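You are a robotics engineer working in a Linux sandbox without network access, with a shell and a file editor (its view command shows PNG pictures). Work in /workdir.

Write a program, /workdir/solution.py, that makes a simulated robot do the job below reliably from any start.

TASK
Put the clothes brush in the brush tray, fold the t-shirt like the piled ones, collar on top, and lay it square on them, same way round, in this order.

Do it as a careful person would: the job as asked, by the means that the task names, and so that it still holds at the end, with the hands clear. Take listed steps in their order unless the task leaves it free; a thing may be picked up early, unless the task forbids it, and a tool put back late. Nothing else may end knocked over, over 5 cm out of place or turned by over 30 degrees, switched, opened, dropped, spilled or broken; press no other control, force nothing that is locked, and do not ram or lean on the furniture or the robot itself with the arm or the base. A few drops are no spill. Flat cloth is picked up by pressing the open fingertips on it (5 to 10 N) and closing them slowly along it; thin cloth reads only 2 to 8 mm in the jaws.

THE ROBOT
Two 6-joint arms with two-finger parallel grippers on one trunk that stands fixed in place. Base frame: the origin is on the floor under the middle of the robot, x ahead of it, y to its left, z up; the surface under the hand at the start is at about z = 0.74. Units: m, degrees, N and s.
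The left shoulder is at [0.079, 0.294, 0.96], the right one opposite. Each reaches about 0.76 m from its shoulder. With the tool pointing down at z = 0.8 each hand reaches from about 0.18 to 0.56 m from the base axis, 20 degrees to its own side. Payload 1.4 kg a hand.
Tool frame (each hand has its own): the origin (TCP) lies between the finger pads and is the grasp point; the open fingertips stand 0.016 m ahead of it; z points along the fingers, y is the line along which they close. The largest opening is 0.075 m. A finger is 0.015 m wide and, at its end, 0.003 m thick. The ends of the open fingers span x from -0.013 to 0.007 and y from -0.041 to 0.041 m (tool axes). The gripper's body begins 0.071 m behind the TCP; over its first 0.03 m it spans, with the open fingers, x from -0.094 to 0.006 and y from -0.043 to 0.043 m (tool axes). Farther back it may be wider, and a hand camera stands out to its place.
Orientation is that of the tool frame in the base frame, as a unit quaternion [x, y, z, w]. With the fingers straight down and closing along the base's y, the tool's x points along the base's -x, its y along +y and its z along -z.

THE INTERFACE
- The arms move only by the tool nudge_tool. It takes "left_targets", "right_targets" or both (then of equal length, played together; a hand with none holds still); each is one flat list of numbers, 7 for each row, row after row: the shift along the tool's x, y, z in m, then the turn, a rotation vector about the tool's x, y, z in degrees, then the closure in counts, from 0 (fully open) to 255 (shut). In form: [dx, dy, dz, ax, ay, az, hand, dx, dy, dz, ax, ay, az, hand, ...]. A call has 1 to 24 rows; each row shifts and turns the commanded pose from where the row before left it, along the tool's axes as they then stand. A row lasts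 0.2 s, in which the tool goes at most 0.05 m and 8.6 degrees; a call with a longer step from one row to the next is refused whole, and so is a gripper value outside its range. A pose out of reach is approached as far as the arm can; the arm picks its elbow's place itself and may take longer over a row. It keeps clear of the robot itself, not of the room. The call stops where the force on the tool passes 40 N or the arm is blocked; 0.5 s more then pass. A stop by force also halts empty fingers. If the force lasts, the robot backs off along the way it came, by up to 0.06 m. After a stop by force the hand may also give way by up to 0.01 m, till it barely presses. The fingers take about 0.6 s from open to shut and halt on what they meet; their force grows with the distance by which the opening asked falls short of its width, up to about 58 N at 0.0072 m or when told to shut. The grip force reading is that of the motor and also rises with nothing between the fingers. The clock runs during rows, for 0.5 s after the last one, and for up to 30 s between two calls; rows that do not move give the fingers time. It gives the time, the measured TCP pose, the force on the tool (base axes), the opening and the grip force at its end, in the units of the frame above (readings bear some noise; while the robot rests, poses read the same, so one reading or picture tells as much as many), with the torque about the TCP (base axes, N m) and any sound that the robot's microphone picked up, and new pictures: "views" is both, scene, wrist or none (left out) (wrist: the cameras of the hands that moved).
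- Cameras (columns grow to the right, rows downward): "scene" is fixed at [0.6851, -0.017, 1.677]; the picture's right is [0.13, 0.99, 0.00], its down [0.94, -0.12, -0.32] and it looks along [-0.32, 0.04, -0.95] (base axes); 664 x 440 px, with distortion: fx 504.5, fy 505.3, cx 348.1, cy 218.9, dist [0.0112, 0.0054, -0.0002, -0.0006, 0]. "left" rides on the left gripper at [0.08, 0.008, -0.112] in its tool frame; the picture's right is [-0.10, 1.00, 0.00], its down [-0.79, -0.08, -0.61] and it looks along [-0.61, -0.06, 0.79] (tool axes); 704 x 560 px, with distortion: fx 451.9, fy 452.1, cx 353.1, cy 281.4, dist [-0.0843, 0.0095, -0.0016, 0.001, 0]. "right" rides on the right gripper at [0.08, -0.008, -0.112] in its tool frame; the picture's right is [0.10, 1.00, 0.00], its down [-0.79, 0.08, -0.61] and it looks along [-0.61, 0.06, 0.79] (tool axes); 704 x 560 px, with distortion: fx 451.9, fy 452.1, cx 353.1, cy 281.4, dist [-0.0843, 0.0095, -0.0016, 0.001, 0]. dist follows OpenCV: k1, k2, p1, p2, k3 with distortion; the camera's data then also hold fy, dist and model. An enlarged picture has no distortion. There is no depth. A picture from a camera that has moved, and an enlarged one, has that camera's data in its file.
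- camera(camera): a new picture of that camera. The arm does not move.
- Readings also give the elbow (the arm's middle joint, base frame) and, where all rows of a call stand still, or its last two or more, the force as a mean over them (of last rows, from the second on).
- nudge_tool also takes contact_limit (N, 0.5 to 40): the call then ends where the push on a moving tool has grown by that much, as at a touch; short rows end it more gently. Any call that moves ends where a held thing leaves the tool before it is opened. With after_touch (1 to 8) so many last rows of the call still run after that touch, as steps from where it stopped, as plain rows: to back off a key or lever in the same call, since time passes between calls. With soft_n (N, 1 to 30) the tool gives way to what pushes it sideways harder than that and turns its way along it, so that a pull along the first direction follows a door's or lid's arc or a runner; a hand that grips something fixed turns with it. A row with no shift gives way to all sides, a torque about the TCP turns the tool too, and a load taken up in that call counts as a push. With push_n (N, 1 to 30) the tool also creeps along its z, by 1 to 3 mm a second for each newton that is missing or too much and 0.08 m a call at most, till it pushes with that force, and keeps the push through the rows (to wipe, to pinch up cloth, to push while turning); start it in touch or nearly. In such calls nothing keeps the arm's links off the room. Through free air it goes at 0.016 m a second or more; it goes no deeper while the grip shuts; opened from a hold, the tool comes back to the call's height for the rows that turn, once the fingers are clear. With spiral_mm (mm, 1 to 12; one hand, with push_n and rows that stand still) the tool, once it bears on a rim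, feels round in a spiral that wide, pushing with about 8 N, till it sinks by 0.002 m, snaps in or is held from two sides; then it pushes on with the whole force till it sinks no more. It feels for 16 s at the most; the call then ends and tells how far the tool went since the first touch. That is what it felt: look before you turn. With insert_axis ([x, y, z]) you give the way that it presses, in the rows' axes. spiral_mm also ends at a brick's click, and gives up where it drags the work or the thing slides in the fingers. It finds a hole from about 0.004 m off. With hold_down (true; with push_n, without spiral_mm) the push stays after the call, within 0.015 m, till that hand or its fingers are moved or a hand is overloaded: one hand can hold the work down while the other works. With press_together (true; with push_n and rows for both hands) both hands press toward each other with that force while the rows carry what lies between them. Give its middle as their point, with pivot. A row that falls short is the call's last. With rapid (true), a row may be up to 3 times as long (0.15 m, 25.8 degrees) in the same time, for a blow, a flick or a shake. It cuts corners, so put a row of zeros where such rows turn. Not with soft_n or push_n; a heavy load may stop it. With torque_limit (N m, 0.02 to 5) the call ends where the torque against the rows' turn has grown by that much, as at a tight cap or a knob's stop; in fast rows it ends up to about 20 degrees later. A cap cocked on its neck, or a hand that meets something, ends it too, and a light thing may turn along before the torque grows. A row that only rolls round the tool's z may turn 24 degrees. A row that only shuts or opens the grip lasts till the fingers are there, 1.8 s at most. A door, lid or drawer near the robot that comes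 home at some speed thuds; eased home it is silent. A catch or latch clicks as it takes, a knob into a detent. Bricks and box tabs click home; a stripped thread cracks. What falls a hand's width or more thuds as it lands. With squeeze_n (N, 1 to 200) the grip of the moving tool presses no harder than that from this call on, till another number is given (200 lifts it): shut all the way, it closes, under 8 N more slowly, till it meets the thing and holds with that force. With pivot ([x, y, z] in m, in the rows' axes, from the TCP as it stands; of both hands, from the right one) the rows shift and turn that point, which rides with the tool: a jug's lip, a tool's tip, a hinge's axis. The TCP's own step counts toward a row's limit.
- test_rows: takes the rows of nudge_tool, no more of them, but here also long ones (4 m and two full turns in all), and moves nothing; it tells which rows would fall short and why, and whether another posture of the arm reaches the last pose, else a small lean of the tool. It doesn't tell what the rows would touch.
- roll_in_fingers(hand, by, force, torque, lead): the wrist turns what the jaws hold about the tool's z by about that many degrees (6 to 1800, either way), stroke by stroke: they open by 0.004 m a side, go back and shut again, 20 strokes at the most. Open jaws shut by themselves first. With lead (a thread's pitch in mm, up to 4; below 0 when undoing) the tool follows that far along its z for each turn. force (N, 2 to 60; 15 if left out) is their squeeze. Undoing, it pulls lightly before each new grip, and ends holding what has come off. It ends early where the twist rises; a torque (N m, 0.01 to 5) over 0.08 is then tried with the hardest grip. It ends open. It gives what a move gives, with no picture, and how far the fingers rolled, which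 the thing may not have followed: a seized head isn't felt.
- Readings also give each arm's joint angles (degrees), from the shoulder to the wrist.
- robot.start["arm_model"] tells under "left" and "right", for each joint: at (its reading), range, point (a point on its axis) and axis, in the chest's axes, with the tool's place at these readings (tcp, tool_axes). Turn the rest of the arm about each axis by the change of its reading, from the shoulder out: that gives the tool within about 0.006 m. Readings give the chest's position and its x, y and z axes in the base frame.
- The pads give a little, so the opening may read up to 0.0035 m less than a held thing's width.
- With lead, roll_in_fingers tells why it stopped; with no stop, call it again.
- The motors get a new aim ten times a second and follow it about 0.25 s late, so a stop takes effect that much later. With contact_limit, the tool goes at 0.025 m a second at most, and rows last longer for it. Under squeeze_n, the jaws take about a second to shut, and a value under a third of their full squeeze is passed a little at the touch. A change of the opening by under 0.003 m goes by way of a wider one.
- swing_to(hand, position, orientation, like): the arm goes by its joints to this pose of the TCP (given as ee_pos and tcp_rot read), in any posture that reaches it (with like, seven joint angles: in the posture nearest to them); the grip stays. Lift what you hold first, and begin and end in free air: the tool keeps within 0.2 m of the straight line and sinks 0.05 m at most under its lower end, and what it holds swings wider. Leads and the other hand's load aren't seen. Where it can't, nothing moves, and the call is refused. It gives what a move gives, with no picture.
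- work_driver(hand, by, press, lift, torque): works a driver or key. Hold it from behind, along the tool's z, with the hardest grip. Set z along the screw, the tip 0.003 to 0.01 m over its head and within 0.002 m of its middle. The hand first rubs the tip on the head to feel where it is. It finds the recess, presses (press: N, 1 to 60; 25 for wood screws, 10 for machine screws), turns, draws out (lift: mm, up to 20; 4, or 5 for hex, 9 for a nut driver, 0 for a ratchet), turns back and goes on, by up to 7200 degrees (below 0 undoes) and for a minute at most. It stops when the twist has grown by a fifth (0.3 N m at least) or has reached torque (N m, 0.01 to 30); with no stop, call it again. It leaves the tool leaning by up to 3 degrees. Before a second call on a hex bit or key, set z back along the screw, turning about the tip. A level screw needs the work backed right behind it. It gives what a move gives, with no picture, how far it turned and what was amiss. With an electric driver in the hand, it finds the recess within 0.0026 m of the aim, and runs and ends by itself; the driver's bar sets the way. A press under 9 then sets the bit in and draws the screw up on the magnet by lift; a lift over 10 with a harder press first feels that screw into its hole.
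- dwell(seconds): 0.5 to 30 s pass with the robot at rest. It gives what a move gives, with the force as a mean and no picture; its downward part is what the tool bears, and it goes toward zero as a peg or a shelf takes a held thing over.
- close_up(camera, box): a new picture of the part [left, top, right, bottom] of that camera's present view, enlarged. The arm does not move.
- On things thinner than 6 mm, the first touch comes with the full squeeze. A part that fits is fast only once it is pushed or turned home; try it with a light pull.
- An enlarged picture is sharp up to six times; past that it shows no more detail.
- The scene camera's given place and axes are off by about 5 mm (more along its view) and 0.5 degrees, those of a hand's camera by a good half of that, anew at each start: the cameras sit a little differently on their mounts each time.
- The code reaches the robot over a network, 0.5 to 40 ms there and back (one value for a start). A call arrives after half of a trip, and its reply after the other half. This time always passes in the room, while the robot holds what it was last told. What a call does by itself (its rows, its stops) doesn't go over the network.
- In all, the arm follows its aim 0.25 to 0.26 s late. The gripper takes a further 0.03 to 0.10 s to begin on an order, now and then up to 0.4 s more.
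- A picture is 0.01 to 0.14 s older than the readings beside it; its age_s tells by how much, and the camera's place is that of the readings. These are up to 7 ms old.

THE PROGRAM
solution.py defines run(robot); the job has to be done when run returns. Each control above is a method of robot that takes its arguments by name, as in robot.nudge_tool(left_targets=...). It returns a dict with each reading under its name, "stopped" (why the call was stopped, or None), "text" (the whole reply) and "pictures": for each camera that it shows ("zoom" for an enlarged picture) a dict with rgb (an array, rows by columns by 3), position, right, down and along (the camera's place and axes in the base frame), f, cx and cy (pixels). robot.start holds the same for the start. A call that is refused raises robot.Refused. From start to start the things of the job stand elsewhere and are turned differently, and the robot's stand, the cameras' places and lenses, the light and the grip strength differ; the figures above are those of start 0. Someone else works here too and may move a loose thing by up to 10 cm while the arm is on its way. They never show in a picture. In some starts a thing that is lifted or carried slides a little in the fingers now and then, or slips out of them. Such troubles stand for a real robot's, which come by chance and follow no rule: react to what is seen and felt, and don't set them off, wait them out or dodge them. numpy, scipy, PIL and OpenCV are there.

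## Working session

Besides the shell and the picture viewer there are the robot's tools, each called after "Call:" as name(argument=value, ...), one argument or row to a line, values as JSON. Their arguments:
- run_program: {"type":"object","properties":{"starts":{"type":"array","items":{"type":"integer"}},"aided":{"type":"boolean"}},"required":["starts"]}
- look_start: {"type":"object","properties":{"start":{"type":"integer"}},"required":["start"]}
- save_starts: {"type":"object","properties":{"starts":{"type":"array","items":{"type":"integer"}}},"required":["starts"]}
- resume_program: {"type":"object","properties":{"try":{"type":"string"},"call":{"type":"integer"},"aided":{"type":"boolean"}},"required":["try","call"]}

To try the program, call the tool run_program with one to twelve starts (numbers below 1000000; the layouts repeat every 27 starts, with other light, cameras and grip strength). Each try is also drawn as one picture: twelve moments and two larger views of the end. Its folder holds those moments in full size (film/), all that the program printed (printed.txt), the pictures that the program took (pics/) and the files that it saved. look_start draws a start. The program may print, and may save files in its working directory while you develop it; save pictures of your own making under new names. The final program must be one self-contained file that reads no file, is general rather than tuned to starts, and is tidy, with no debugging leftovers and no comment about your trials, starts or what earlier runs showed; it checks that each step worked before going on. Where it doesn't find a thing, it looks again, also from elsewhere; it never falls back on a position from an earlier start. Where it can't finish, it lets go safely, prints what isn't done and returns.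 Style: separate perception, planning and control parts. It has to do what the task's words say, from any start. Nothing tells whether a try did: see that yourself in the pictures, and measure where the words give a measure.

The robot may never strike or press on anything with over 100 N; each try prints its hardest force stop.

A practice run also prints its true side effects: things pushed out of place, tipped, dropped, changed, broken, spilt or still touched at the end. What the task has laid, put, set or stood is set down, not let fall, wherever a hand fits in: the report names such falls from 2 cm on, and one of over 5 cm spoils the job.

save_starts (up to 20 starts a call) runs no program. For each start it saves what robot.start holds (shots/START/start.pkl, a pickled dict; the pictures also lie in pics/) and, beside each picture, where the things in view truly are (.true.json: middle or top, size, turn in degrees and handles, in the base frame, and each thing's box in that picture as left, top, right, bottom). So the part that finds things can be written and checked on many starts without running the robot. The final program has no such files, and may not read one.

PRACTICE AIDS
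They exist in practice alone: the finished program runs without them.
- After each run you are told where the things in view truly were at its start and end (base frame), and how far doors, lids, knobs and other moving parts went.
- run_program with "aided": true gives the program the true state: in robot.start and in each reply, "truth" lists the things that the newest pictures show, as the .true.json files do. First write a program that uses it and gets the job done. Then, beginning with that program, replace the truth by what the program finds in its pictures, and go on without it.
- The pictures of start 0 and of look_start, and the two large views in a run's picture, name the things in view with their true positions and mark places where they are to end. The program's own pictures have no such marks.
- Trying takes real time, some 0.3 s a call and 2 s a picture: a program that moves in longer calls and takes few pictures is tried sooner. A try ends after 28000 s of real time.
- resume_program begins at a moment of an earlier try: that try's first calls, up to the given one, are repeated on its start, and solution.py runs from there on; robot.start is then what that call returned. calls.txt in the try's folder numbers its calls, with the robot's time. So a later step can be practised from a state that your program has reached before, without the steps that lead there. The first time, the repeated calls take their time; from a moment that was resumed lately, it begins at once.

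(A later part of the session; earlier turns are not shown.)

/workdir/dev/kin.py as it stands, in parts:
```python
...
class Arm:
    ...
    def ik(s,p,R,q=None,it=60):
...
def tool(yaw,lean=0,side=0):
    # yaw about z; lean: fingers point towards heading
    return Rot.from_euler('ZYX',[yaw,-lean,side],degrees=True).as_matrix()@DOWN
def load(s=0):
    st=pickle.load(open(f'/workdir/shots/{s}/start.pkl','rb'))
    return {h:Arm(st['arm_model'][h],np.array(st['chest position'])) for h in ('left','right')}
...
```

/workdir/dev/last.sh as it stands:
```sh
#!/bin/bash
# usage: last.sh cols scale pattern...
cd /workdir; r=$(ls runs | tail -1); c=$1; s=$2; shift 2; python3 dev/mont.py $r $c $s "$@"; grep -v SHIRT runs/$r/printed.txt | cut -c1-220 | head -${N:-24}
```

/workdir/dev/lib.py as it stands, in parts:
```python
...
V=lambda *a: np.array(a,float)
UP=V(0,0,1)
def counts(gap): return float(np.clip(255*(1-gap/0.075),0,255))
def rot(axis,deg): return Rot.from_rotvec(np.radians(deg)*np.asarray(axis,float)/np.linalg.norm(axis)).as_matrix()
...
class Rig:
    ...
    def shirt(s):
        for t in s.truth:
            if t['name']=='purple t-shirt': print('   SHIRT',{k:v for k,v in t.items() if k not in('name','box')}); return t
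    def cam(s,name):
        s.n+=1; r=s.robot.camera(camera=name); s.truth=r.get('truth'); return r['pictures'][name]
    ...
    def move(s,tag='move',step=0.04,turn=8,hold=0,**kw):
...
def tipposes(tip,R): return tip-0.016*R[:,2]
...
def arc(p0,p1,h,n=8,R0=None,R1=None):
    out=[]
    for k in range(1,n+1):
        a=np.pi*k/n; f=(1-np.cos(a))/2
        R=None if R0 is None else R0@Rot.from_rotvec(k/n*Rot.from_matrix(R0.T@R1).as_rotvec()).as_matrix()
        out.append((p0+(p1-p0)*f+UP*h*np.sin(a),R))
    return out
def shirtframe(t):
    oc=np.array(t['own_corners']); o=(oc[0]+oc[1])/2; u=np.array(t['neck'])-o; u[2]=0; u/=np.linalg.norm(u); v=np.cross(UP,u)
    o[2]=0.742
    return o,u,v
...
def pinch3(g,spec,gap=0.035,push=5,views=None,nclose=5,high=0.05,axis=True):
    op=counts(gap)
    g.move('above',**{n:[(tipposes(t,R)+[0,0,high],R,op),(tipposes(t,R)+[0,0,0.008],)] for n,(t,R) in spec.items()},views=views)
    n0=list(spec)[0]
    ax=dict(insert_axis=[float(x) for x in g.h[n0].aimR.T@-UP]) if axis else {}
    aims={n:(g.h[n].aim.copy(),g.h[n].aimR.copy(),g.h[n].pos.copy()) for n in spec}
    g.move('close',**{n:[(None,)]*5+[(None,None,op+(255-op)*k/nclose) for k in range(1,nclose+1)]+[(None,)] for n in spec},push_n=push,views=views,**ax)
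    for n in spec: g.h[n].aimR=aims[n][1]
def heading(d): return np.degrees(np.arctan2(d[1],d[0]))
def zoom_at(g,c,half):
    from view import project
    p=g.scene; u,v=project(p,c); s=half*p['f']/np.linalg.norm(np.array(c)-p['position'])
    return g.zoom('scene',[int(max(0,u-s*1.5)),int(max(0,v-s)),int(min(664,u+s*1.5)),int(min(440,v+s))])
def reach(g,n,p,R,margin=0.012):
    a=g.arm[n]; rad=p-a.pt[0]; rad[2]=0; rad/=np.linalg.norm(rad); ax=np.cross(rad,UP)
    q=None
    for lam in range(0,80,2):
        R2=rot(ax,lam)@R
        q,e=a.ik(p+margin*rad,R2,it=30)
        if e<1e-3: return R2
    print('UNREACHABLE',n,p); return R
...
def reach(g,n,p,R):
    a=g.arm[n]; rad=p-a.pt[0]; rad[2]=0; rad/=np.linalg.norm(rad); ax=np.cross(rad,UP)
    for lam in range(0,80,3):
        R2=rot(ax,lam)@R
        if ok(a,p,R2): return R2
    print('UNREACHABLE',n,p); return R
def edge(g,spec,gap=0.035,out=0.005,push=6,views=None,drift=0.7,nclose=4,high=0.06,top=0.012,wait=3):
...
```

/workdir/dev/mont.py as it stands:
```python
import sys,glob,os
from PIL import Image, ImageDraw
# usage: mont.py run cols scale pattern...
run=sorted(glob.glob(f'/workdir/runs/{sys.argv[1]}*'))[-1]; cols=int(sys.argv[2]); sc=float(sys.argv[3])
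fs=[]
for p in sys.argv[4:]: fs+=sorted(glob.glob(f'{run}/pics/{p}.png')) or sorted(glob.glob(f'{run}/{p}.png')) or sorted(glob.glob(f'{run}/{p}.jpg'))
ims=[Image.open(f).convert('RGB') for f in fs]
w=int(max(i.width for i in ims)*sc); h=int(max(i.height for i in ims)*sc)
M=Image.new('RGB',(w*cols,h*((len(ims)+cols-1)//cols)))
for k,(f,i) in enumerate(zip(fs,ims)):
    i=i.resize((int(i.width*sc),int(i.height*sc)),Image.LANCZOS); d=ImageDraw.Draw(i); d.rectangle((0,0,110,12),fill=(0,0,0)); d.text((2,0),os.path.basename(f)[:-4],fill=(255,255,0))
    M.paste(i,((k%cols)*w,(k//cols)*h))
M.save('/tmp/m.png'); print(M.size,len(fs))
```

View /tmp/m.png

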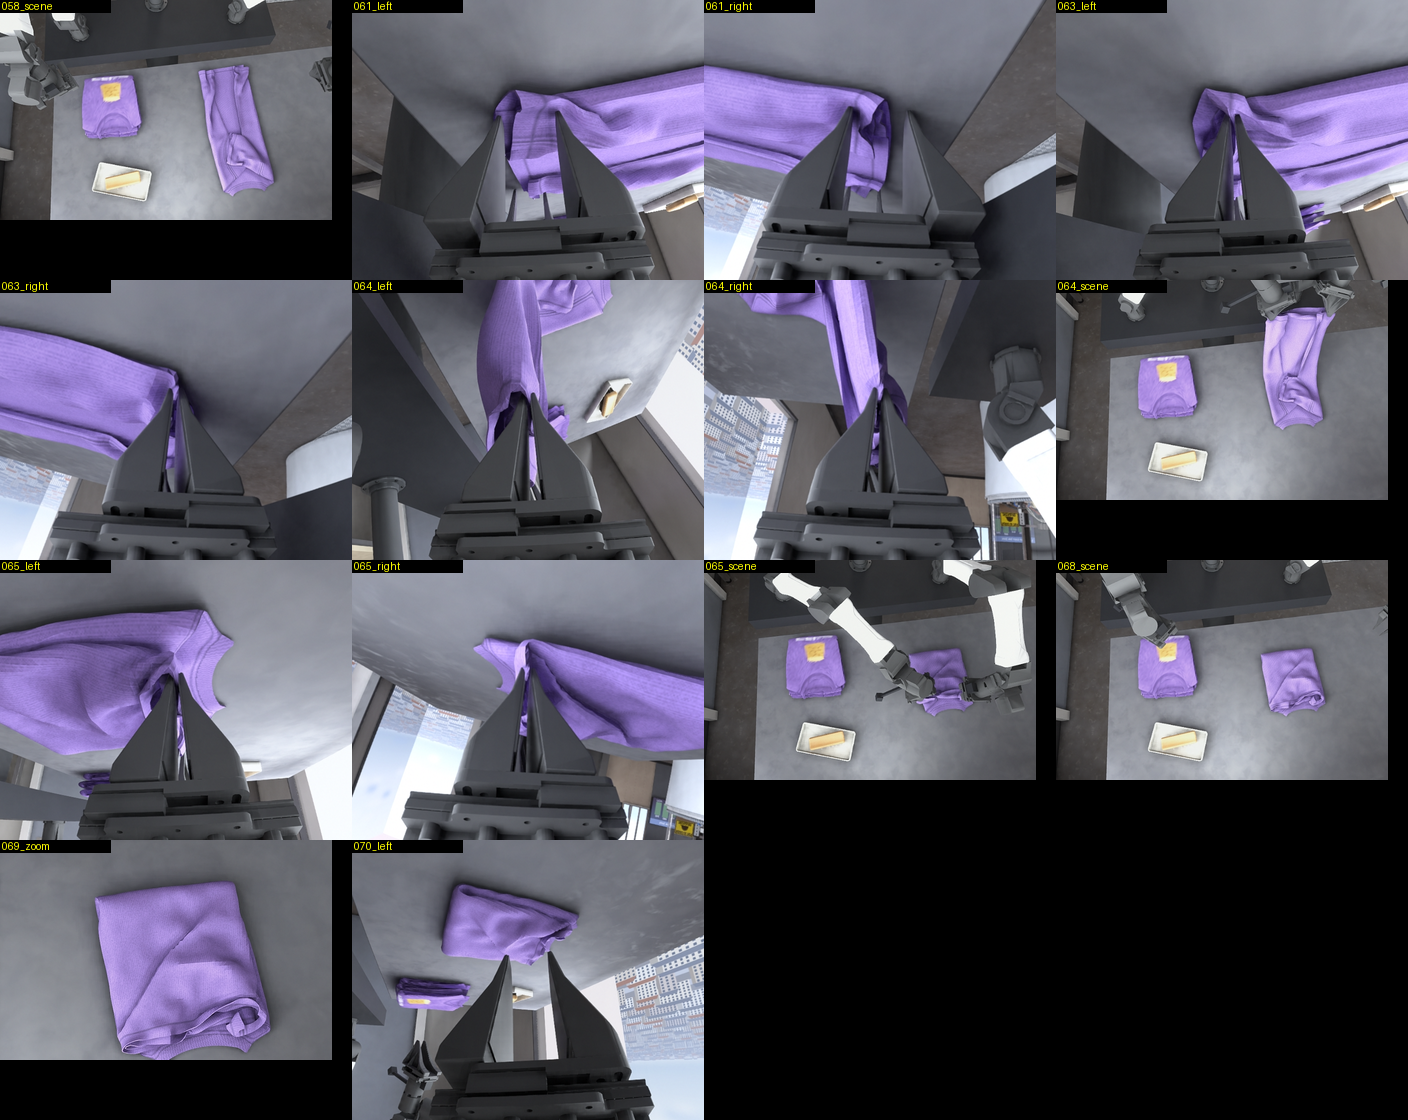

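```bash
cd /workdir; cat > /tmp/t.py <<'EOF'
import sys; sys.path.insert(0,'/workdir/dev')
from lib import *
class G: arm=load(0)
g=G()
def chk(n,p,R):
    R2=reach(g,n,V(*p),R); q,e=g.arm[n].ik(V(*p),R2,it=100); print(n,p,np.degrees(Rot.from_matrix(R2@R.T).magnitude()).round(),np.degrees(q).round(),'%.3f'%e)
T=rot([0,1,0],12)
for x in (0.42,0.45,0.48):
  for yc in (0.05,0.09):
    for l in (20,30):
      chk('right',(x,yc-0.08,0.76),T@tool(90,l)); chk('left',(x,yc+0.08,0.76),T@tool(-90,l))
print()
for yc in (-0.2,-0.33):
  for x,z in ((0.46,1.07),(0.36,0.97),(0.225,0.83)):
    chk('right',(x,yc-0.08,z),tool(90,20)); chk('left',(x,yc+0.08,z),tool(-90,20))
EOF
python3 /tmp/t.py
```

```text
right (0.42, -0.03, 0.76) 0.0 [ 33.  56.  72.  50.  67. -55.] 0.000
left (0.42, 0.13, 0.76) 0.0 [ 21.  48.  88.  47.  67. -67.] 0.000
right (0.42, -0.03, 0.76) 0.0 [ 30.  52.  82.  40.  58. -55.] 0.000
left (0.42, 0.13, 0.76) 0.0 [ 18.  46.  93.  42.  58. -70.] 0.000
right (0.42, 0.009999999999999995, 0.76) 0.0 [ 37.  61.  62.  54.  67. -51.] 0.000
left (0.42, 0.16999999999999998, 0.76) 0.0 [ 16.  46.  92.  48.  67. -73.] 0.000
right (0.42, 0.009999999999999995, 0.76) 0.0 [ 34.  56.  74.  41.  59. -50.] 0.000
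left (0.42, 0.16999999999999998, 0.76) 0.0 [ 12.  45.  95.  45.  58. -76.] 0.000
right (0.45, -0.03, 0.76) 0.0 [ 31.  63.  59.  58.  67. -57.] 0.000
left (0.45, 0.13, 0.76) 0.0 [ 20.  54.  77.  53.  67. -69.] 0.000
right (0.45, -0.03, 0.76) 0.0 [ 28.  58.  70.  47.  58. -57.] 0.000
left (0.45, 0.13, 0.76) 0.0 [ 16.  52.  82.  48.  58. -71.] 0.000
right (0.45, 0.009999999999999995, 0.76) 0.0 [ 35.  70.  46.  63.  67. -53.] 0.000
left (0.45, 0.16999999999999998, 0.76) 0.0 [ 15.  52.  81.  54.  68. -74.] 0.000
right (0.45, 0.009999999999999995, 0.76) 0.0 [ 32.  62.  62.  49.  59. -53.] 0.000
left (0.45, 0.16999999999999998, 0.76) 0.0 [ 11.  51.  84.  50.  58. -77.] 0.000
right (0.48, -0.03, 0.76) 0.0 [ 29.  73.  39.  68.  67. -59.] 0.000
left (0.48, 0.13, 0.76) 0.0 [ 19.  61.  63.  61.  67. -70.] 0.000
right (0.48, -0.03, 0.76) 0.0 [ 26.  66.  55.  55.  58. -59.] 0.000
left (0.48, 0.13, 0.76) 0.0 [ 15.  58.  69.  55.  58. -72.] 0.000
right (0.48, 0.009999999999999995, 0.76) 3.0 [ 33.  76.  32.  67.  67. -55.] 0.000
left (0.48, 0.16999999999999998, 0.76) 0.0 [ 14.  59.  68.  60.  68. -75.] 0.000
right (0.48, 0.009999999999999995, 0.76) 0.0 [ 30.  71.  44.  59.  58. -55.] 0.000
left (0.48, 0.16999999999999998, 0.76) 0.0 [ 11.  57.  72.  57.  58. -78.] 0.000

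right (0.46, -0.28, 1.07) 18.0 [  0.  15.  69.  78.  69. -90.] 0.000
left (0.46, -0.12000000000000001, 1.07) 30.0 [ 45.  48.  26.  62.  75. -43.] 0.000
right (0.36, -0.28, 0.97) 0.0 [  1.   6.  99.  74.  70. -89.] 0.000
left (0.36, -0.12000000000000001, 0.97) 6.0 [ 53.  48.  40.  70.  78. -35.] 0.000
right (0.225, -0.28, 0.83) 0.0 [  2. -14. 152.  42.  70. -88.] 0.000
left (0.225, -0.12000000000000001, 0.83) 0.0 [ 68.  37.  89.  35.  83. -21.] 0.000
right (0.46, -0.41000000000000003, 1.07) 24.0 [ -18.   15.   69.   78.   70. -109.] 0.000
left (0.46, -0.25, 1.07) 51.0 [ 53.  53.  33.  27.  77. -35.] 0.000
right (0.36, -0.41000000000000003, 0.97) 3.0 [ -23.   11.   94.   80.   71. -114.] 0.000
left (0.36, -0.25, 0.97) 27.0 [ 61.  57.  32.  46.  80. -28.] 0.000
UNREACHABLE right [ 0.225 -0.41   0.83 ]
right (0.225, -0.41000000000000003, 0.83) 0.0 [ -37.   -0.  140.   52.   74. -118.] 0.057
left (0.225, -0.25, 0.83) 3.0 [ 73.  73.  24.  61.  84. -16.] 0.000
```

```bash
cd /workdir; cat > solution.py <<'EOF'
import sys; sys.path.insert(0,'/workdir/dev')
from lib import *
def run(robot):
    g=Rig(robot,(counts(0.025),counts(0.025)))
    L,Rr=g.h['left'],g.h['right']; g.scene=g.cam('scene'); t=g.shirt()
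    c0=V(0.44,0.247,0.775); c1=V(0.345,0.09,0.765)
    g.move(left=[(c0+[0,0,0.12],tool(20),counts(0.06)),(c0+[0,0,0.05],tool(70)),(c0,)],right=[(V(0.3,-0.3,0.95),tool(50,25),0)])
    g.move('press',left=[(None,)]*4,push_n=4,views='wrist'); 
    p=L.aim.copy(); d=(c1-c0)*[1,1,0]
    g.move('turn',left=[(p+d*f,tool(70-180*f)) for f in (1/6,2/6,0.5)],push_n=4,turn=8); g.cam('right'); g.shirt()
    p[2]=L.aim[2]
    g.move('turn',left=[(p+d*f,tool(70-180*f)) for f in (4/6,5/6,1)],push_n=4,turn=8); g.cam('right'); g.shirt()
    g.move('up',left=[(L.aim+[0.0,0.0,0.08],),(V(0.35,0.45,0.95),tool(-60,30))]); g.cam('scene'); g.shirt()
    zoom_at(g,V(0.35,0.09,0.75),0.18); g.cam('right')
EOF
```

```text
(no output)
```

Call:
resume_program(
  try="018_start0",
  call=52,
  aided=true,
)

```text
start 0: the program ran to its end; ended at 109 s after 11 calls; force stops 0; side effects: clothes brush was let fall 3 cm into its place; picture: runs/019_start0/film.png
truly, at the start (base frame, m): clothes brush middle [0.47, 0.14, 0.761], turned -25.0 degrees; brush tray top [0.613, -0.196, 0.744], turned -108.0 degrees; purple t-shirt middle [0.469, 0.24, 0.742], its own corners (two of the hem, then the upper outer ends) [[0.209, 0.058, 0.742], [0.209, 0.422, 0.743], [0.596, 0.515, 0.743], [0.596, -0.035, 0.743]], the middle of its top edge [0.693, 0.24, 0.742], 100% lying open; folded purple t-shirt middle [0.334, -0.216, 0.792], turned -90.0 degrees; folded purple t-shirt middle [0.334, -0.214, 0.771], turned -89.0 degrees; folded purple t-shirt middle [0.337, -0.222, 0.75], turned -91.0 degrees; brush tray middle [0.613, -0.196, 0.752], turned -108.0 degrees
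truly, at the end (base frame, m): clothes brush middle [0.611, -0.191, 0.761], turned -85.0 degrees; brush tray top [0.614, -0.196, 0.744], turned -108.0 degrees; purple t-shirt middle [0.355, 0.084, 0.752], its own corners (two of the hem, then the upper outer ends) [[0.24, 0.087, 0.751], [0.272, -0.011, 0.761], [0.308, 0.118, 0.759], [0.354, 0.024, 0.755]], the middle of its top edge [0.243, 0.037, 0.742], 28% lying open; folded purple t-shirt middle [0.334, -0.216, 0.792], turned -90.0 degrees; folded purple t-shirt middle [0.334, -0.214, 0.771], turned -89.0 degrees; folded purple t-shirt middle [0.337, -0.222, 0.75], turned -91.0 degrees; brush tray middle [0.614, -0.196, 0.752], turned -108.0 degrees
   SHIRT {'centre': [0.433, 0.249, 0.753], 'corners': [[0.547, 0.351, 0.746], [0.33, 0.347, 0.756], [0.329, 0.145, 0.75], [0.55, 0.143, 0.761]], 'top_z': 0.785, 'own_corners': [[0.543, 0.211, 0.749], [0.538, 0.308, 0.765], [0.474, 0.207, 0.759], [0.453, 0.304, 0.756]], 'lies_open': 0.27, 'neck': [0.556, 0.256, 0.742]}
[2] move t=98.4 real=10 stop=None
      left [0.437 0.239 0.782] err [-3. -9.  6.] ang 1.8 F [-1.  -0.3  1.9] gap 0.0604 gf 0.1
      right [ 0.296 -0.306  0.95 ] err [-4. -7. -1.] ang 1.6 F [ 1.8  0.7 -1. ] gap 0.0751 gf 0.0
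[3] press t=99.7 real=30 stop=None
      left [0.441 0.238 0.775] err [ 0. -9.  0.] ang 1.6 F [-0.8 -0.6  2.2] gap 0.0604 gf 0.0
[4] turn t=102.6 real=93 stop=None
      left [0.394 0.163 0.764] err [  0.   2. -11.] ang 2.8 F [-1.4  1.   7.1] gap 0.0604 gf 0.0
   SHIRT {'centre': [0.41, 0.176, 0.752], 'corners': [[0.469, 0.304, 0.761], [0.281, 0.24, 0.751], [0.354, 0.033, 0.754], [0.545, 0.104, 0.746]], 'top_z': 0.782, 'own_corners': [[0.408, 0.061, 0.754], [0.498, 0.095, 0.765], [0.372, 0.13, 0.75], [0.468, 0.175, 0.757]], 'lies_open': 0.28, 'neck': [0.458, 0.064, 0.742]}
[6] turn t=105.9 real=153 stop=None
      left [0.346 0.091 0.767] err [0. 9. 2.] ang 2.3 F [1.1 1.3 7. ] gap 0.0601 gf 0.1
   SHIRT {'centre': [0.355, 0.085, 0.751], 'corners': [[0.419, 0.213, 0.752], [0.213, 0.141, 0.754], [0.284, -0.049, 0.746], [0.482, 0.026, 0.761]], 'top_z': 0.78, 'own_corners': [[0.24, 0.087, 0.753], [0.274, -0.008, 0.763], [0.309, 0.124, 0.75], [0.354, 0.027, 0.756]], 'lies_open': 0.27, 'neck': [0.244, 0.037, 0.742]}
[8] up t=108.9 real=173 stop=None
      left [0.365 0.455 0.926] err [ 14.   4. -24.] ang 1.6 F [-2.5 -1.4  0. ] gap 0.06 gf 0.0
   SHIRT {'centre': [0.355, 0.084, 0.752], 'corners': [[0.421, 0.212, 0.748], [0.215, 0.146, 0.761], [0.282, -0.05, 0.746], [0.484, 0.022, 0.758]], 'top_z': 0.779, 'own_corners': [[0.24, 0.087, 0.751], [0.272, -0.011, 0.761], [0.308, 0.118, 0.759], [0.354, 0.024, 0.755]], 'lies_open': 0.28, 'neck': [0.243, 0.037, 0.742]}
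```

```bash
cd /workdir; N=0 dev/last.sh 4 0.5 '*'
```

```text
(1408, 560) 8
```

View /tmp/m.png

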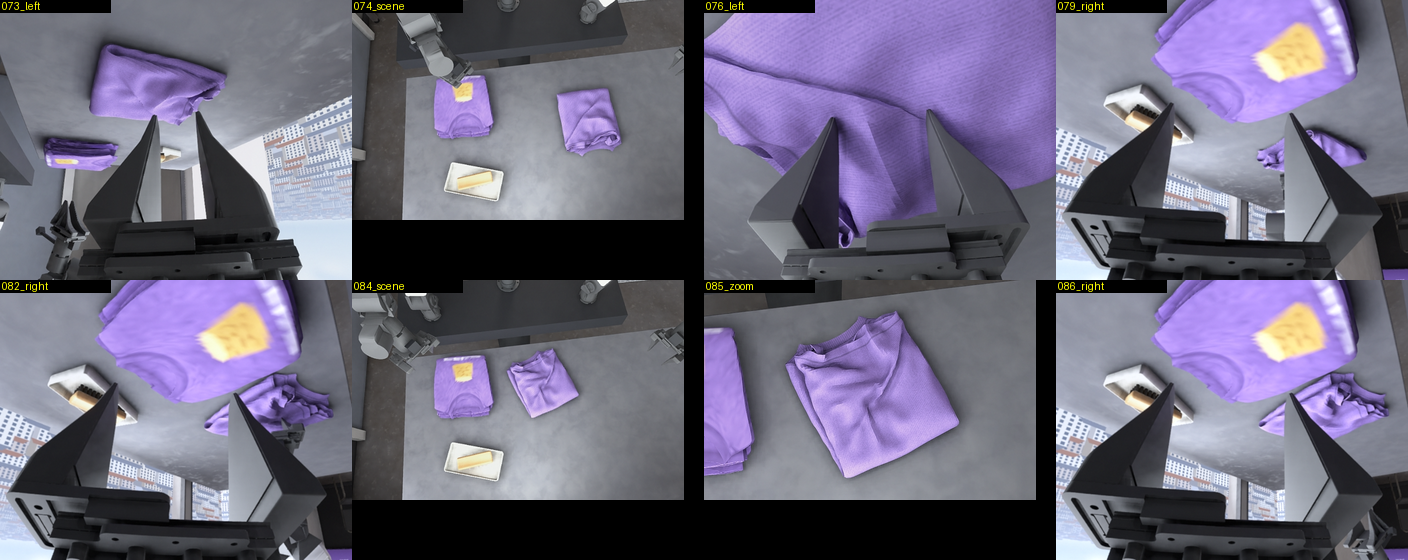

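```bash
cd /workdir; tail -12 runs/019_start0/calls.txt; cat >> dev/lib.py <<'EOF'
def package(t):
    c=np.array(t['corners']); c[:,2]=0.74; n=np.array(t['neck']); d=np.linalg.norm(c[:,:2]-n[:2],axis=1); i=np.argsort(-d)[:2]
    a,b=c[i]; 
    if a[1]<b[1]: a,b=b,a
    e=(a-b)/np.linalg.norm(a-b); inw=np.cross(UP,e)
    if inw@(n-a)<0: inw=-inw
    return a,b,e,inw
EOF
cat > solution.py <<'EOF'
import sys; sys.path.insert(0,'/workdir/dev')
from lib import *
def run(robot):
    g=Rig(robot,(counts(0.06),0))
    L,Rr=g.h['left'],g.h['right']
    g.move('turn',left=[(V(0.33,0.085,L.aim[2]-0.002),tool(-131))],push_n=4,turn=8)
    g.move('up',left=[(L.aim+[0.0,0.0,0.08],),(V(0.40,0.33,0.92),tool(-90,20),counts(0.045))]); g.scene=g.cam('scene'); t=g.shirt()
    a,b,e,d=package(t); h=heading(e); T=rot(e,12); print(a,b,e,d)
    tl=a-0.025*e; tr=b+0.025*e
    RL=reach(g,'left',tl+[0,0,0.02],T@tool(h-180,22)); RR=reach(g,'right',tr+[0,0,0.02],T@tool(h,28))
    g.move(left=[(tl+[0.0,0.03,0.14],RL)],right=[(tr+[-0.02,-0.04,0.14],RR,counts(0.045))],squeeze_n=200)
    edge(g,dict(left=(tl,d,RL),right=(tr,d,RR)),gap=0.045,out=0.012,top=0.025,views='wrist'); g.shirt()
    w=np.linalg.norm((L.pos-Rr.pos)[:2])/2+0.002; m=(L.pos+Rr.pos)/2
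    def go(pts,**kw):
        g.move('carry',left=[(V(x,y+w,z),reach(g,'left',V(x,y+w,z),tool(-90,22))) for x,y,z in pts],right=[(V(x,y-w,z),reach(g,'right',V(x,y-w,z),tool(90,28))) for x,y,z in pts],step=0.035,**kw)
    go([(m[0]-0.01,m[1],0.86),(0.40,m[1],0.96),(0.40,m[1]-0.03,1.06)],views='both'); g.shirt()
    go([(0.43,-0.1,1.07),(0.455,-0.216,1.07)],views='both'); g.shirt()
    go([(0.445,-0.216,1.03),(0.39,-0.216,0.975),(0.31,-0.216,0.905),(0.235,-0.216,0.84)],views='both'); g.shirt()
    g.move('open',left=[(None,None,counts(0.03))],right=[(None,None,counts(0.03))],hold=1)
    g.move('up',left=[(L.aim+[0.0,0.02,0.08],),(V(0.33,0.1,0.92),tool(-90,35),0)],right=[(Rr.aim+[0.0,-0.02,0.08],),(V(0.33,-0.5,0.95),tool(60,20))]); g.cam('scene'); g.shirt()
    zoom_at(g,V(0.34,-0.22,0.8),0.16); g.cam('left')
EOF
```

```text
52 93.8 s camera
53 93.9 s camera
54 98.4 s nudge_tool
55 99.7 s nudge_tool
56 102.6 s nudge_tool
57 102.6 s camera
58 105.9 s nudge_tool
59 105.9 s camera
60 108.9 s nudge_tool
61 108.9 s camera
62 108.9 s close_up
63 108.9 s camera
```

Call:
resume_program(
  try="019_start0",
  call=58,
  aided=true,
)

```text
start 0: the program ran to its end; ended at 134 s after 15 calls; force stops 0; side effects: clothes brush was let fall 3 cm into its place; picture: runs/020_start0/film.png
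truly, at the start (base frame, m): clothes brush middle [0.47, 0.14, 0.761], turned -25.0 degrees; brush tray top [0.613, -0.196, 0.744], turned -108.0 degrees; purple t-shirt middle [0.469, 0.24, 0.742], its own corners (two of the hem, then the upper outer ends) [[0.209, 0.058, 0.742], [0.209, 0.422, 0.743], [0.596, 0.515, 0.743], [0.596, -0.035, 0.743]], the middle of its top edge [0.693, 0.24, 0.742], 100% lying open; folded purple t-shirt middle [0.334, -0.216, 0.792], turned -90.0 degrees; folded purple t-shirt middle [0.334, -0.214, 0.771], turned -89.0 degrees; folded purple t-shirt middle [0.337, -0.222, 0.75], turned -91.0 degrees; brush tray middle [0.613, -0.196, 0.752], turned -108.0 degrees
truly, at the end (base frame, m): clothes brush middle [0.611, -0.191, 0.761], turned -85.0 degrees; brush tray top [0.614, -0.196, 0.744], turned -108.0 degrees; purple t-shirt middle [0.304, -0.211, 0.814], its own corners (two of the hem, then the upper outer ends) [[0.398, -0.156, 0.811], [0.411, -0.288, 0.809], [0.355, -0.169, 0.816], [0.337, -0.266, 0.816]], the middle of its top edge [0.434, -0.233, 0.804], 29% lying open; folded purple t-shirt middle [0.334, -0.216, 0.792], turned -90.0 degrees; folded purple t-shirt middle [0.334, -0.214, 0.771], turned -89.0 degrees; folded purple t-shirt middle [0.337, -0.222, 0.75], turned -91.0 degrees
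k': [0.221, 0.065, 0.742]}
[8] carry t=119.4 real=129 stop=None
      left [0.422 0.125 1.057] err [22.  9. -3.] ang 4.6 F [-3.9  0.3 -2.1] gap 0.0066 gf 17.8
      right [ 0.409 -0.037  1.056] err [ 9. -3. -5.] ang 2.1 F [-1.1  0.5 -1.2] gap 0.0076 gf 15.9
   SHIRT {'centre': [0.415, 0.043, 0.954], 'corners': [[0.387, 0.154, 0.873], [0.357, -0.029, 0.85], [0.407, -0.066, 0.853], [0.439, 0.14, 1.038]], 'top_z': 1.07, 'own_corners': [[0.415, 0.118, 0.84], [0.388, -0.025, 0.836], [0.417, 0.089, 0.911], [0.413, -0.016, 0.926]], 'lies_open': 0.08, 'neck': [0.434, 0.02, 0.824]}
[9] carry t=121.9 real=158 stop=None
      left [ 0.454 -0.13   1.077] err [-2. 11.  6.] ang 5.9 F [-0.7 -1.7  1. ] gap 0.0066 gf 17.4
      right [ 0.458 -0.293  1.062] err [ 2. -3. -9.] ang 2.6 F [-4.2  2.5 -3.5] gap 0.0075 gf 15.7
   SHIRT {'centre': [0.458, -0.21, 0.967], 'corners': [[0.469, -0.114, 1.063], [0.423, -0.12, 0.869], [0.453, -0.312, 1.063], [0.48, -0.309, 0.859]], 'top_z': 1.083, 'own_corners': [[0.436, -0.159, 0.859], [0.454, -0.278, 0.841], [0.432, -0.165, 0.93], [0.468, -0.262, 0.936]], 'lies_open': 0.08, 'neck': [0.477, -0.217, 0.838]}
[10] carry t=124.9 real=199 stop=None
      left [ 0.23  -0.134  0.855] err [-6.  6. 14.] ang 6.0 F [ 2.5 -6.  -2.2] gap 0.0065 gf 17.6
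      right [ 0.234 -0.29   0.834] err [-2.  0. -6.] ang 3.4 F [2.3 1.9 0.5] gap 0.0075 gf 15.2
   SHIRT {'centre': [0.306, -0.21, 0.816], 'corners': [[0.439, -0.138, 0.807], [0.221, -0.104, 0.828], [0.229, -0.311, 0.816], [0.418, -0.325, 0.811]], 'top_z': 0.855, 'own_corners': [[0.398, -0.156, 0.811], [0.41, -0.288, 0.809], [0.354, -0.169, 0.816], [0.336, -0.266, 0.817]], 'lies_open': 0.26, 'neck': [0.434, -0.233, 0.804]}
[11] open t=131.2 real=271 stop=None
      left [ 0.231 -0.137  0.855] err [-5.  4. 15.] ang 6.0 F [ 0.6 -2.6 -0.9] gap 0.0296 gf 0.0
      right [ 0.236 -0.296  0.832] err [ 1. -5. -9.] ang 1.8 F [-1.9  2.2  0.6] gap 0.0306 gf 0.1
[12] up t=133.7 real=288 stop=None
      left [0.34  0.115 0.923] err [ 9. 15.  2.] ang 2.9 F [-0.7  0.3  0.4] gap 0.0752 gf 0.0
      right [ 0.338 -0.507  0.936] err [  8.  -8. -14.] ang 1.8 F [-2.3  2.1 -0.9] gap 0.0306 gf 0.1
   SHIRT {'centre': [0.304, -0.211, 0.814], 'corners': [[0.204, -0.106, 0.817], [0.196, -0.304, 0.821], [0.42, -0.325, 0.811], [0.439, -0.138, 0.807]], 'top_z': 0.843, 'own_corners': [[0.398, -0.156, 0.811], [0.411, -0.288, 0.809], [0.355, -0.169, 0.816], [0.337, -0.266, 0.816]], 'lies_open': 0.29, 'neck': [0.434, -0.233, 0.804]}
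```

```bash
cd /workdir; N=20 dev/last.sh 4 0.5 '*'
```

```text
(1408, 1400) 17
[1] turn t=107.0 real=20 stop=None
      left [0.337 0.083 0.767] err [ 6. -3.  2.] ang 1.9 F [ 2.2 -1.6  7.1] gap 0.0598 gf 0.0
[2] up t=109.8 real=33 stop=None
      left [0.408 0.326 0.9  ] err [  8.  -4. -21.] ang 4.0 F [-3.8  0.1 -0.6] gap 0.0446 gf 0.0
[0.445 0.171 0.74 ] [ 0.439 -0.028  0.74 ] [0.03 1.   0.  ] [-1.    0.03  0.  ]
[4] move t=112.0 real=38 stop=None
      left [0.447 0.171 0.864] err [  2.  -6. -16.] ang 4.1 F [-5.9  1.6 -1. ] gap 0.0446 gf 0.0
      right [ 0.423 -0.038  0.884] err [3. 4. 4.] ang 1.6 F [-3.7 -0.6 -0.3] gap 0.045 gf 0.0
[5] above t=113.1 real=40 stop=None
      left [0.429 0.144 0.786] err [ -9.  -9. -11.] ang 4.8 F [-0.4  0.7  2.2] gap 0.0446 gf 0.1
      right [ 0.427 -0.009  0.805] err [-6.  0.  9.] ang 0.7 F [-0.1 -0.7  1.3] gap 0.045 gf 0.0
[6] down t=114.4 real=55 stop=None
      left [0.436 0.146 0.761] err [ -9. -13. -11.] ang 4.4 F [-5.5  1.5  5.2] gap 0.0453 gf 0.1
      right [ 0.429 -0.007  0.762] err [-8.  4. 10.] ang 1.1 F [-1.9 -3.5 14.6] gap 0.0446 gf 0.0
[7] close t=117.0 real=92 stop=None
      left [0.421 0.143 0.759] err [ -8. -17. -13.] ang 5.1 F [2.1 0.7 7.7] gap 0.0074 gf 20.2
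      right [ 0.416 -0.003  0.763] err [-5.  7. 11.] ang 2.4 F [4.7 0.5 8.7] gap 0.0082 gf 19.5
[8] carry t=119.4 real=129 stop=None
      left [0.422 0.125 1.057] err [22.  9. -3.] ang 4.6 F [-3.9  0.3 -2.1] gap 0.0066 gf 17.8
      right [ 0.409 -0.037  1.056] err [ 9. -3. -5.] ang 2.1 F [-1.1  0.5 -1.2] gap 0.0076 gf 15.9
```

View /tmp/m.png

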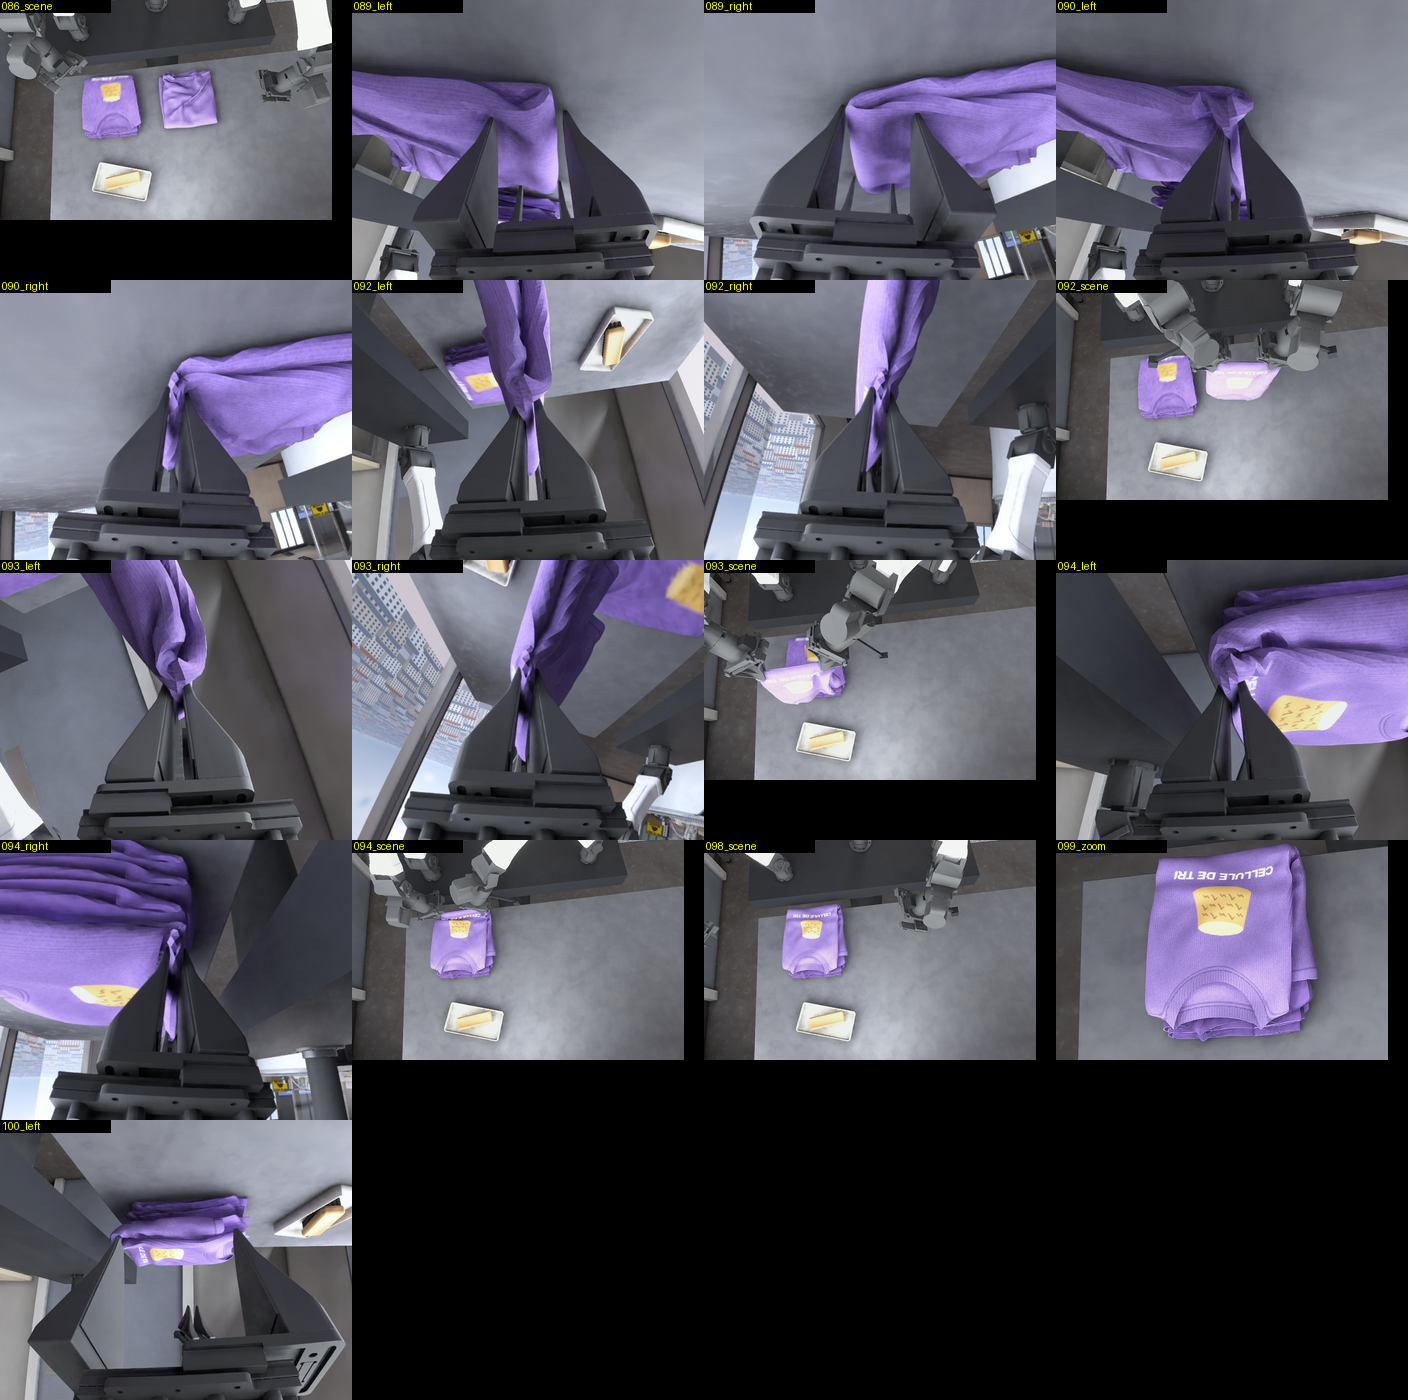

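```bash
cd /workdir; cat runs/009_start0/solution.py; cat runs/006_start0/solution.py; cat runs/008_start0/calls.txt | head -14; grep SHIRT runs/009_start0/printed.txt | cut -c1-330; python3 dev/view.py 013 2 0.002 '037_scene' '056_scene'
```

```text
import sys; sys.path.insert(0,'/workdir/dev')
from lib import *
def run(robot):
    g=Rig(robot,(0,0))
    L,Rr=g.h['left'],g.h['right']; g.cam('scene')
    o,u,v=shirtframe(g.shirt())
    for side in (-1,1):
        a=heading(u)
        R0=tool(a+side*31,30 if side<0 else 20); R1=tool(a-side*31,25)
        tip=o+0.345*u+side*0.247*v
        pinch3(g,dict(left=(tip,R0)),views='wrist'); g.cam('scene'); t=g.shirt()
        oc=np.array(t['own_corners']); 
        if side<0: o,u,v=shirtframe(t)
        p0=L.aim.copy(); p1=tipposes(o+(0.345+0.02)*u+side*(0.215-0.235)*v,R1)+[0,0,0.02]
        A=arc(p0,p1,0.09,6,R0,R1)
        g.move('arc',left=A,step=0.03); g.shirt()
        g.move('open',left=[(None,None,counts(0.025))],hold=1)
        g.move('up',left=[(L.aim+[0,0,0.08],),(V(0.35,0.48,0.95),tool(0,0))]); g.cam('scene'); g.shirt()
import sys; sys.path.insert(0,'/workdir/dev')
from lib import *
def run(robot):
    g=Rig(robot,(0,counts(0.062)))
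    L,Rr=g.h['left'],g.h['right']
    g.move(right=[(V(0.45,-0.2,0.92),tool(0,10))])
    op=counts(0.04)
    RL=tool(-30,35); RR=tool(0,0)
    tipL=V(0.575,-0.028,0.742); tipR=V(0.232,0.056,0.742)
    pL=tipL-0.016*RL[:,2]; pR=tipR-0.016*RR[:,2]
    g.move(left=[(pL+[0,0,0.1],RL,op),(pL+[0,0,0.02],)],right=[(V(0.25,-0.05,0.9),RR,op),(pR+[0,0,0.1],),(pR+[0,0,0.02],)],views='both')
    g.move('push',left=[(None,)]*6,right=[(None,)]*6,push_n=6,views='wrist')
    g.move('close',left=[(None,None,op+(255-op)*k/6) for k in range(1,7)]+[(None,)]*2,right=[(None,None,op+(255-op)*k/6) for k in range(1,7)]+[(None,)]*2,push_n=6,views='both')
    g.shirt()
    g.move('lift',left=[(L.aim+[0,0.02,0.06],)],right=[(Rr.aim+[0,0.01,0.04],)],step=0.02,views='both')
    g.shirt()
1 2.0 s nudge_tool
2 4.5 s nudge_tool
3 5.6 s nudge_tool
4 8.9 s nudge_tool
5 10.3 s nudge_tool
6 13.0 s nudge_tool
7 14.0 s nudge_tool
8 15.5 s nudge_tool
9 16.5 s nudge_tool
10 19.6 s nudge_tool
11 21.4 s nudge_tool
12 21.4 s camera
13 24.7 s nudge_tool
14 25.8 s nudge_tool
   SHIRT {'centre': [0.468, 0.232, 0.742], 'corners': [[0.593, 0.505, 0.742], [0.212, 0.415, 0.742], [0.215, 0.05, 0.742], [0.593, -0.04, 0.742]], 'top_z': 0.75, 'own_corners': [[0.215, 0.05, 0.742], [0.212, 0.415, 0.742], [0.593, 0.505, 0.742], [0.593, -0.04, 0.742]], 'lies_open': 1.0, 'neck': [0.688, 0.23, 0.742]}
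   SHIRT {'centre': [0.472, 0.224, 0.742], 'corners': [[0.597, 0.496, 0.742], [0.217, 0.41, 0.742], [0.214, 0.045, 0.742], [0.607, -0.027, 0.754]], 'top_z': 0.76, 'own_corners': [[0.214, 0.045, 0.742], [0.217, 0.41, 0.742], [0.597, 0.496, 0.742], [0.589, -0.042, 0.758]], 'lies_open': 1.0, 'neck': [0.692, 0.22, 0.742]}
   SHIRT {'centre': [0.471, 0.255, 0.745], 'corners': [[0.597, 0.496, 0.742], [0.217, 0.41, 0.742], [0.215, 0.106, 0.751], [0.689, 0.135, 0.746]], 'top_z': 0.766, 'own_corners': [[0.216, 0.119, 0.747], [0.217, 0.41, 0.742], [0.597, 0.496, 0.742], [0.598, 0.266, 0.758]], 'lies_open': 0.79, 'neck': [0.692, 0.22, 0.742]}
   SHIRT {'centre': [0.471, 0.255, 0.745], 'corners': [[0.597, 0.496, 0.741], [0.217, 0.41, 0.742], [0.215, 0.106, 0.751], [0.689, 0.135, 0.745]], 'top_z': 0.767, 'own_corners': [[0.216, 0.119, 0.747], [0.217, 0.41, 0.742], [0.597, 0.496, 0.741], [0.595, 0.272, 0.761]], 'lies_open': 0.8, 'neck': [0.692, 0.22, 0.742]}
   SHIRT {'centre': [0.471, 0.264, 0.745], 'corners': [[0.602, 0.484, 0.75], [0.211, 0.41, 0.742], [0.221, 0.106, 0.751], [0.692, 0.151, 0.744]], 'top_z': 0.769, 'own_corners': [[0.221, 0.12, 0.747], [0.211, 0.41, 0.742], [0.582, 0.498, 0.752], [0.592, 0.287, 0.762]], 'lies_open': 0.79, 'neck': [0.693, 0.236, 0.742]}
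   SHIRT {'centre': [0.474, 0.233, 0.748], 'corners': [[0.685, 0.331, 0.749], [0.263, 0.397, 0.742], [0.22, 0.108, 0.751], [0.693, 0.151, 0.744]], 'top_z': 0.777, 'own_corners': [[0.221, 0.121, 0.747], [0.263, 0.397, 0.742], [0.597, 0.208, 0.777], [0.592, 0.282, 0.762]], 'lies_open': 0.56, 'neck': [0.693, 0.237, 0.742]}
   SHIRT {'centre': [0.474, 0.232, 0.748], 'corners': [[0.685, 0.332, 0.747], [0.264, 0.396, 0.742], [0.22, 0.108, 0.751], [0.693, 0.151, 0.744]], 'top_z': 0.776, 'own_corners': [[0.221, 0.121, 0.747], [0.264, 0.396, 0.742], [0.613, 0.188, 0.763], [0.592, 0.284, 0.76]], 'lies_open': 0.56, 'neck': [0.693, 0.237, 0.742]}
(350, 1100, 3) 2
```

View /tmp/m.png

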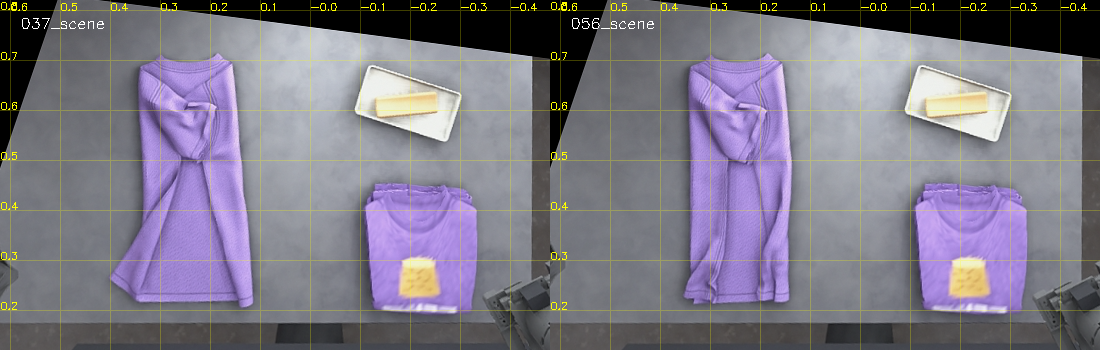

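```bash
cd /workdir; cat > solution.py <<'EOF'
import sys; sys.path.insert(0,'/workdir/dev')
from lib import *
def run(robot):
    g=Rig(robot,(0,0))
    L,Rr=g.h['left'],g.h['right']; g.scene=g.cam('scene')
    o,u,v=shirtframe(g.shirt()); o[2]=0.74
    for side in (-1,1):
        a=heading(u); d=-side*v
        R0=rot(u,-side*5)@tool(a,-15); R1=rot(u,side*20)@tool(a,-15)
        e=o+0.055*u+side*0.182*v
        g.move(left=[(e+[0.06,0,0.14],R0,counts(0.036))])
        edge(g,dict(left=(e,d,R0)),gap=0.036,out=0.012,top=0.006,views='wrist',drift=0.6); g.shirt()
        p0=L.aim.copy(); p1=tipposes(o+0.055*u+side*0.058*v,R1)+[0,0,0.016]
        g.move('arc',left=arc(p0,p1,0.035,6,R0,R1),step=0.03,views='wrist'); g.shirt()
        g.move('open',left=[(None,None,counts(0.02)),(L.aim+0.02*d+[0,0,0.005],)],step=0.01)
        g.move('up',left=[(L.aim+[0.02,0,0.08],),(V(0.35,0.48,0.95),tool(0,0))]); g.cam('scene'); t=g.shirt()
    for side in (-1,1):
        R0=tool(a+side*31,30 if side<0 else 20); R1=tool(a-side*31,25)
        tip=o+0.345*u+side*0.247*v
        pinch3(g,dict(left=(tip,R0)),views='wrist',gap=0.03); t=g.shirt()
        p0=L.aim.copy(); p1=tipposes(o+(0.345+0.015)*u+side*0.0*v,R1)+[0,0,0.02]
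        A=arc(p0,p1,0.085,6,R0,R1)
        g.move('arc',left=A,step=0.03); g.shirt()
        g.move('open',left=[(None,None,counts(0.025))],hold=1)
        g.move('up',left=[(L.aim+[0,0,0.08],),(V(0.35,0.48,0.95),tool(0,0))]); g.cam('scene'); g.shirt()
EOF
python3 - <<'EOF'
import sys; sys.path.insert(0,'/workdir/dev')
from lib import *
u=V(1,0,0)
for side in (-1,1):
    R0=rot(u,-side*5)@tool(0,-15); print(side,R0[:,2],R0[:,1])
EOF
```

```text
-1 [-0.259  0.084 -0.962] [0.    0.996 0.087]
1 [-0.259 -0.084 -0.962] [ 0.     0.996 -0.087]
```

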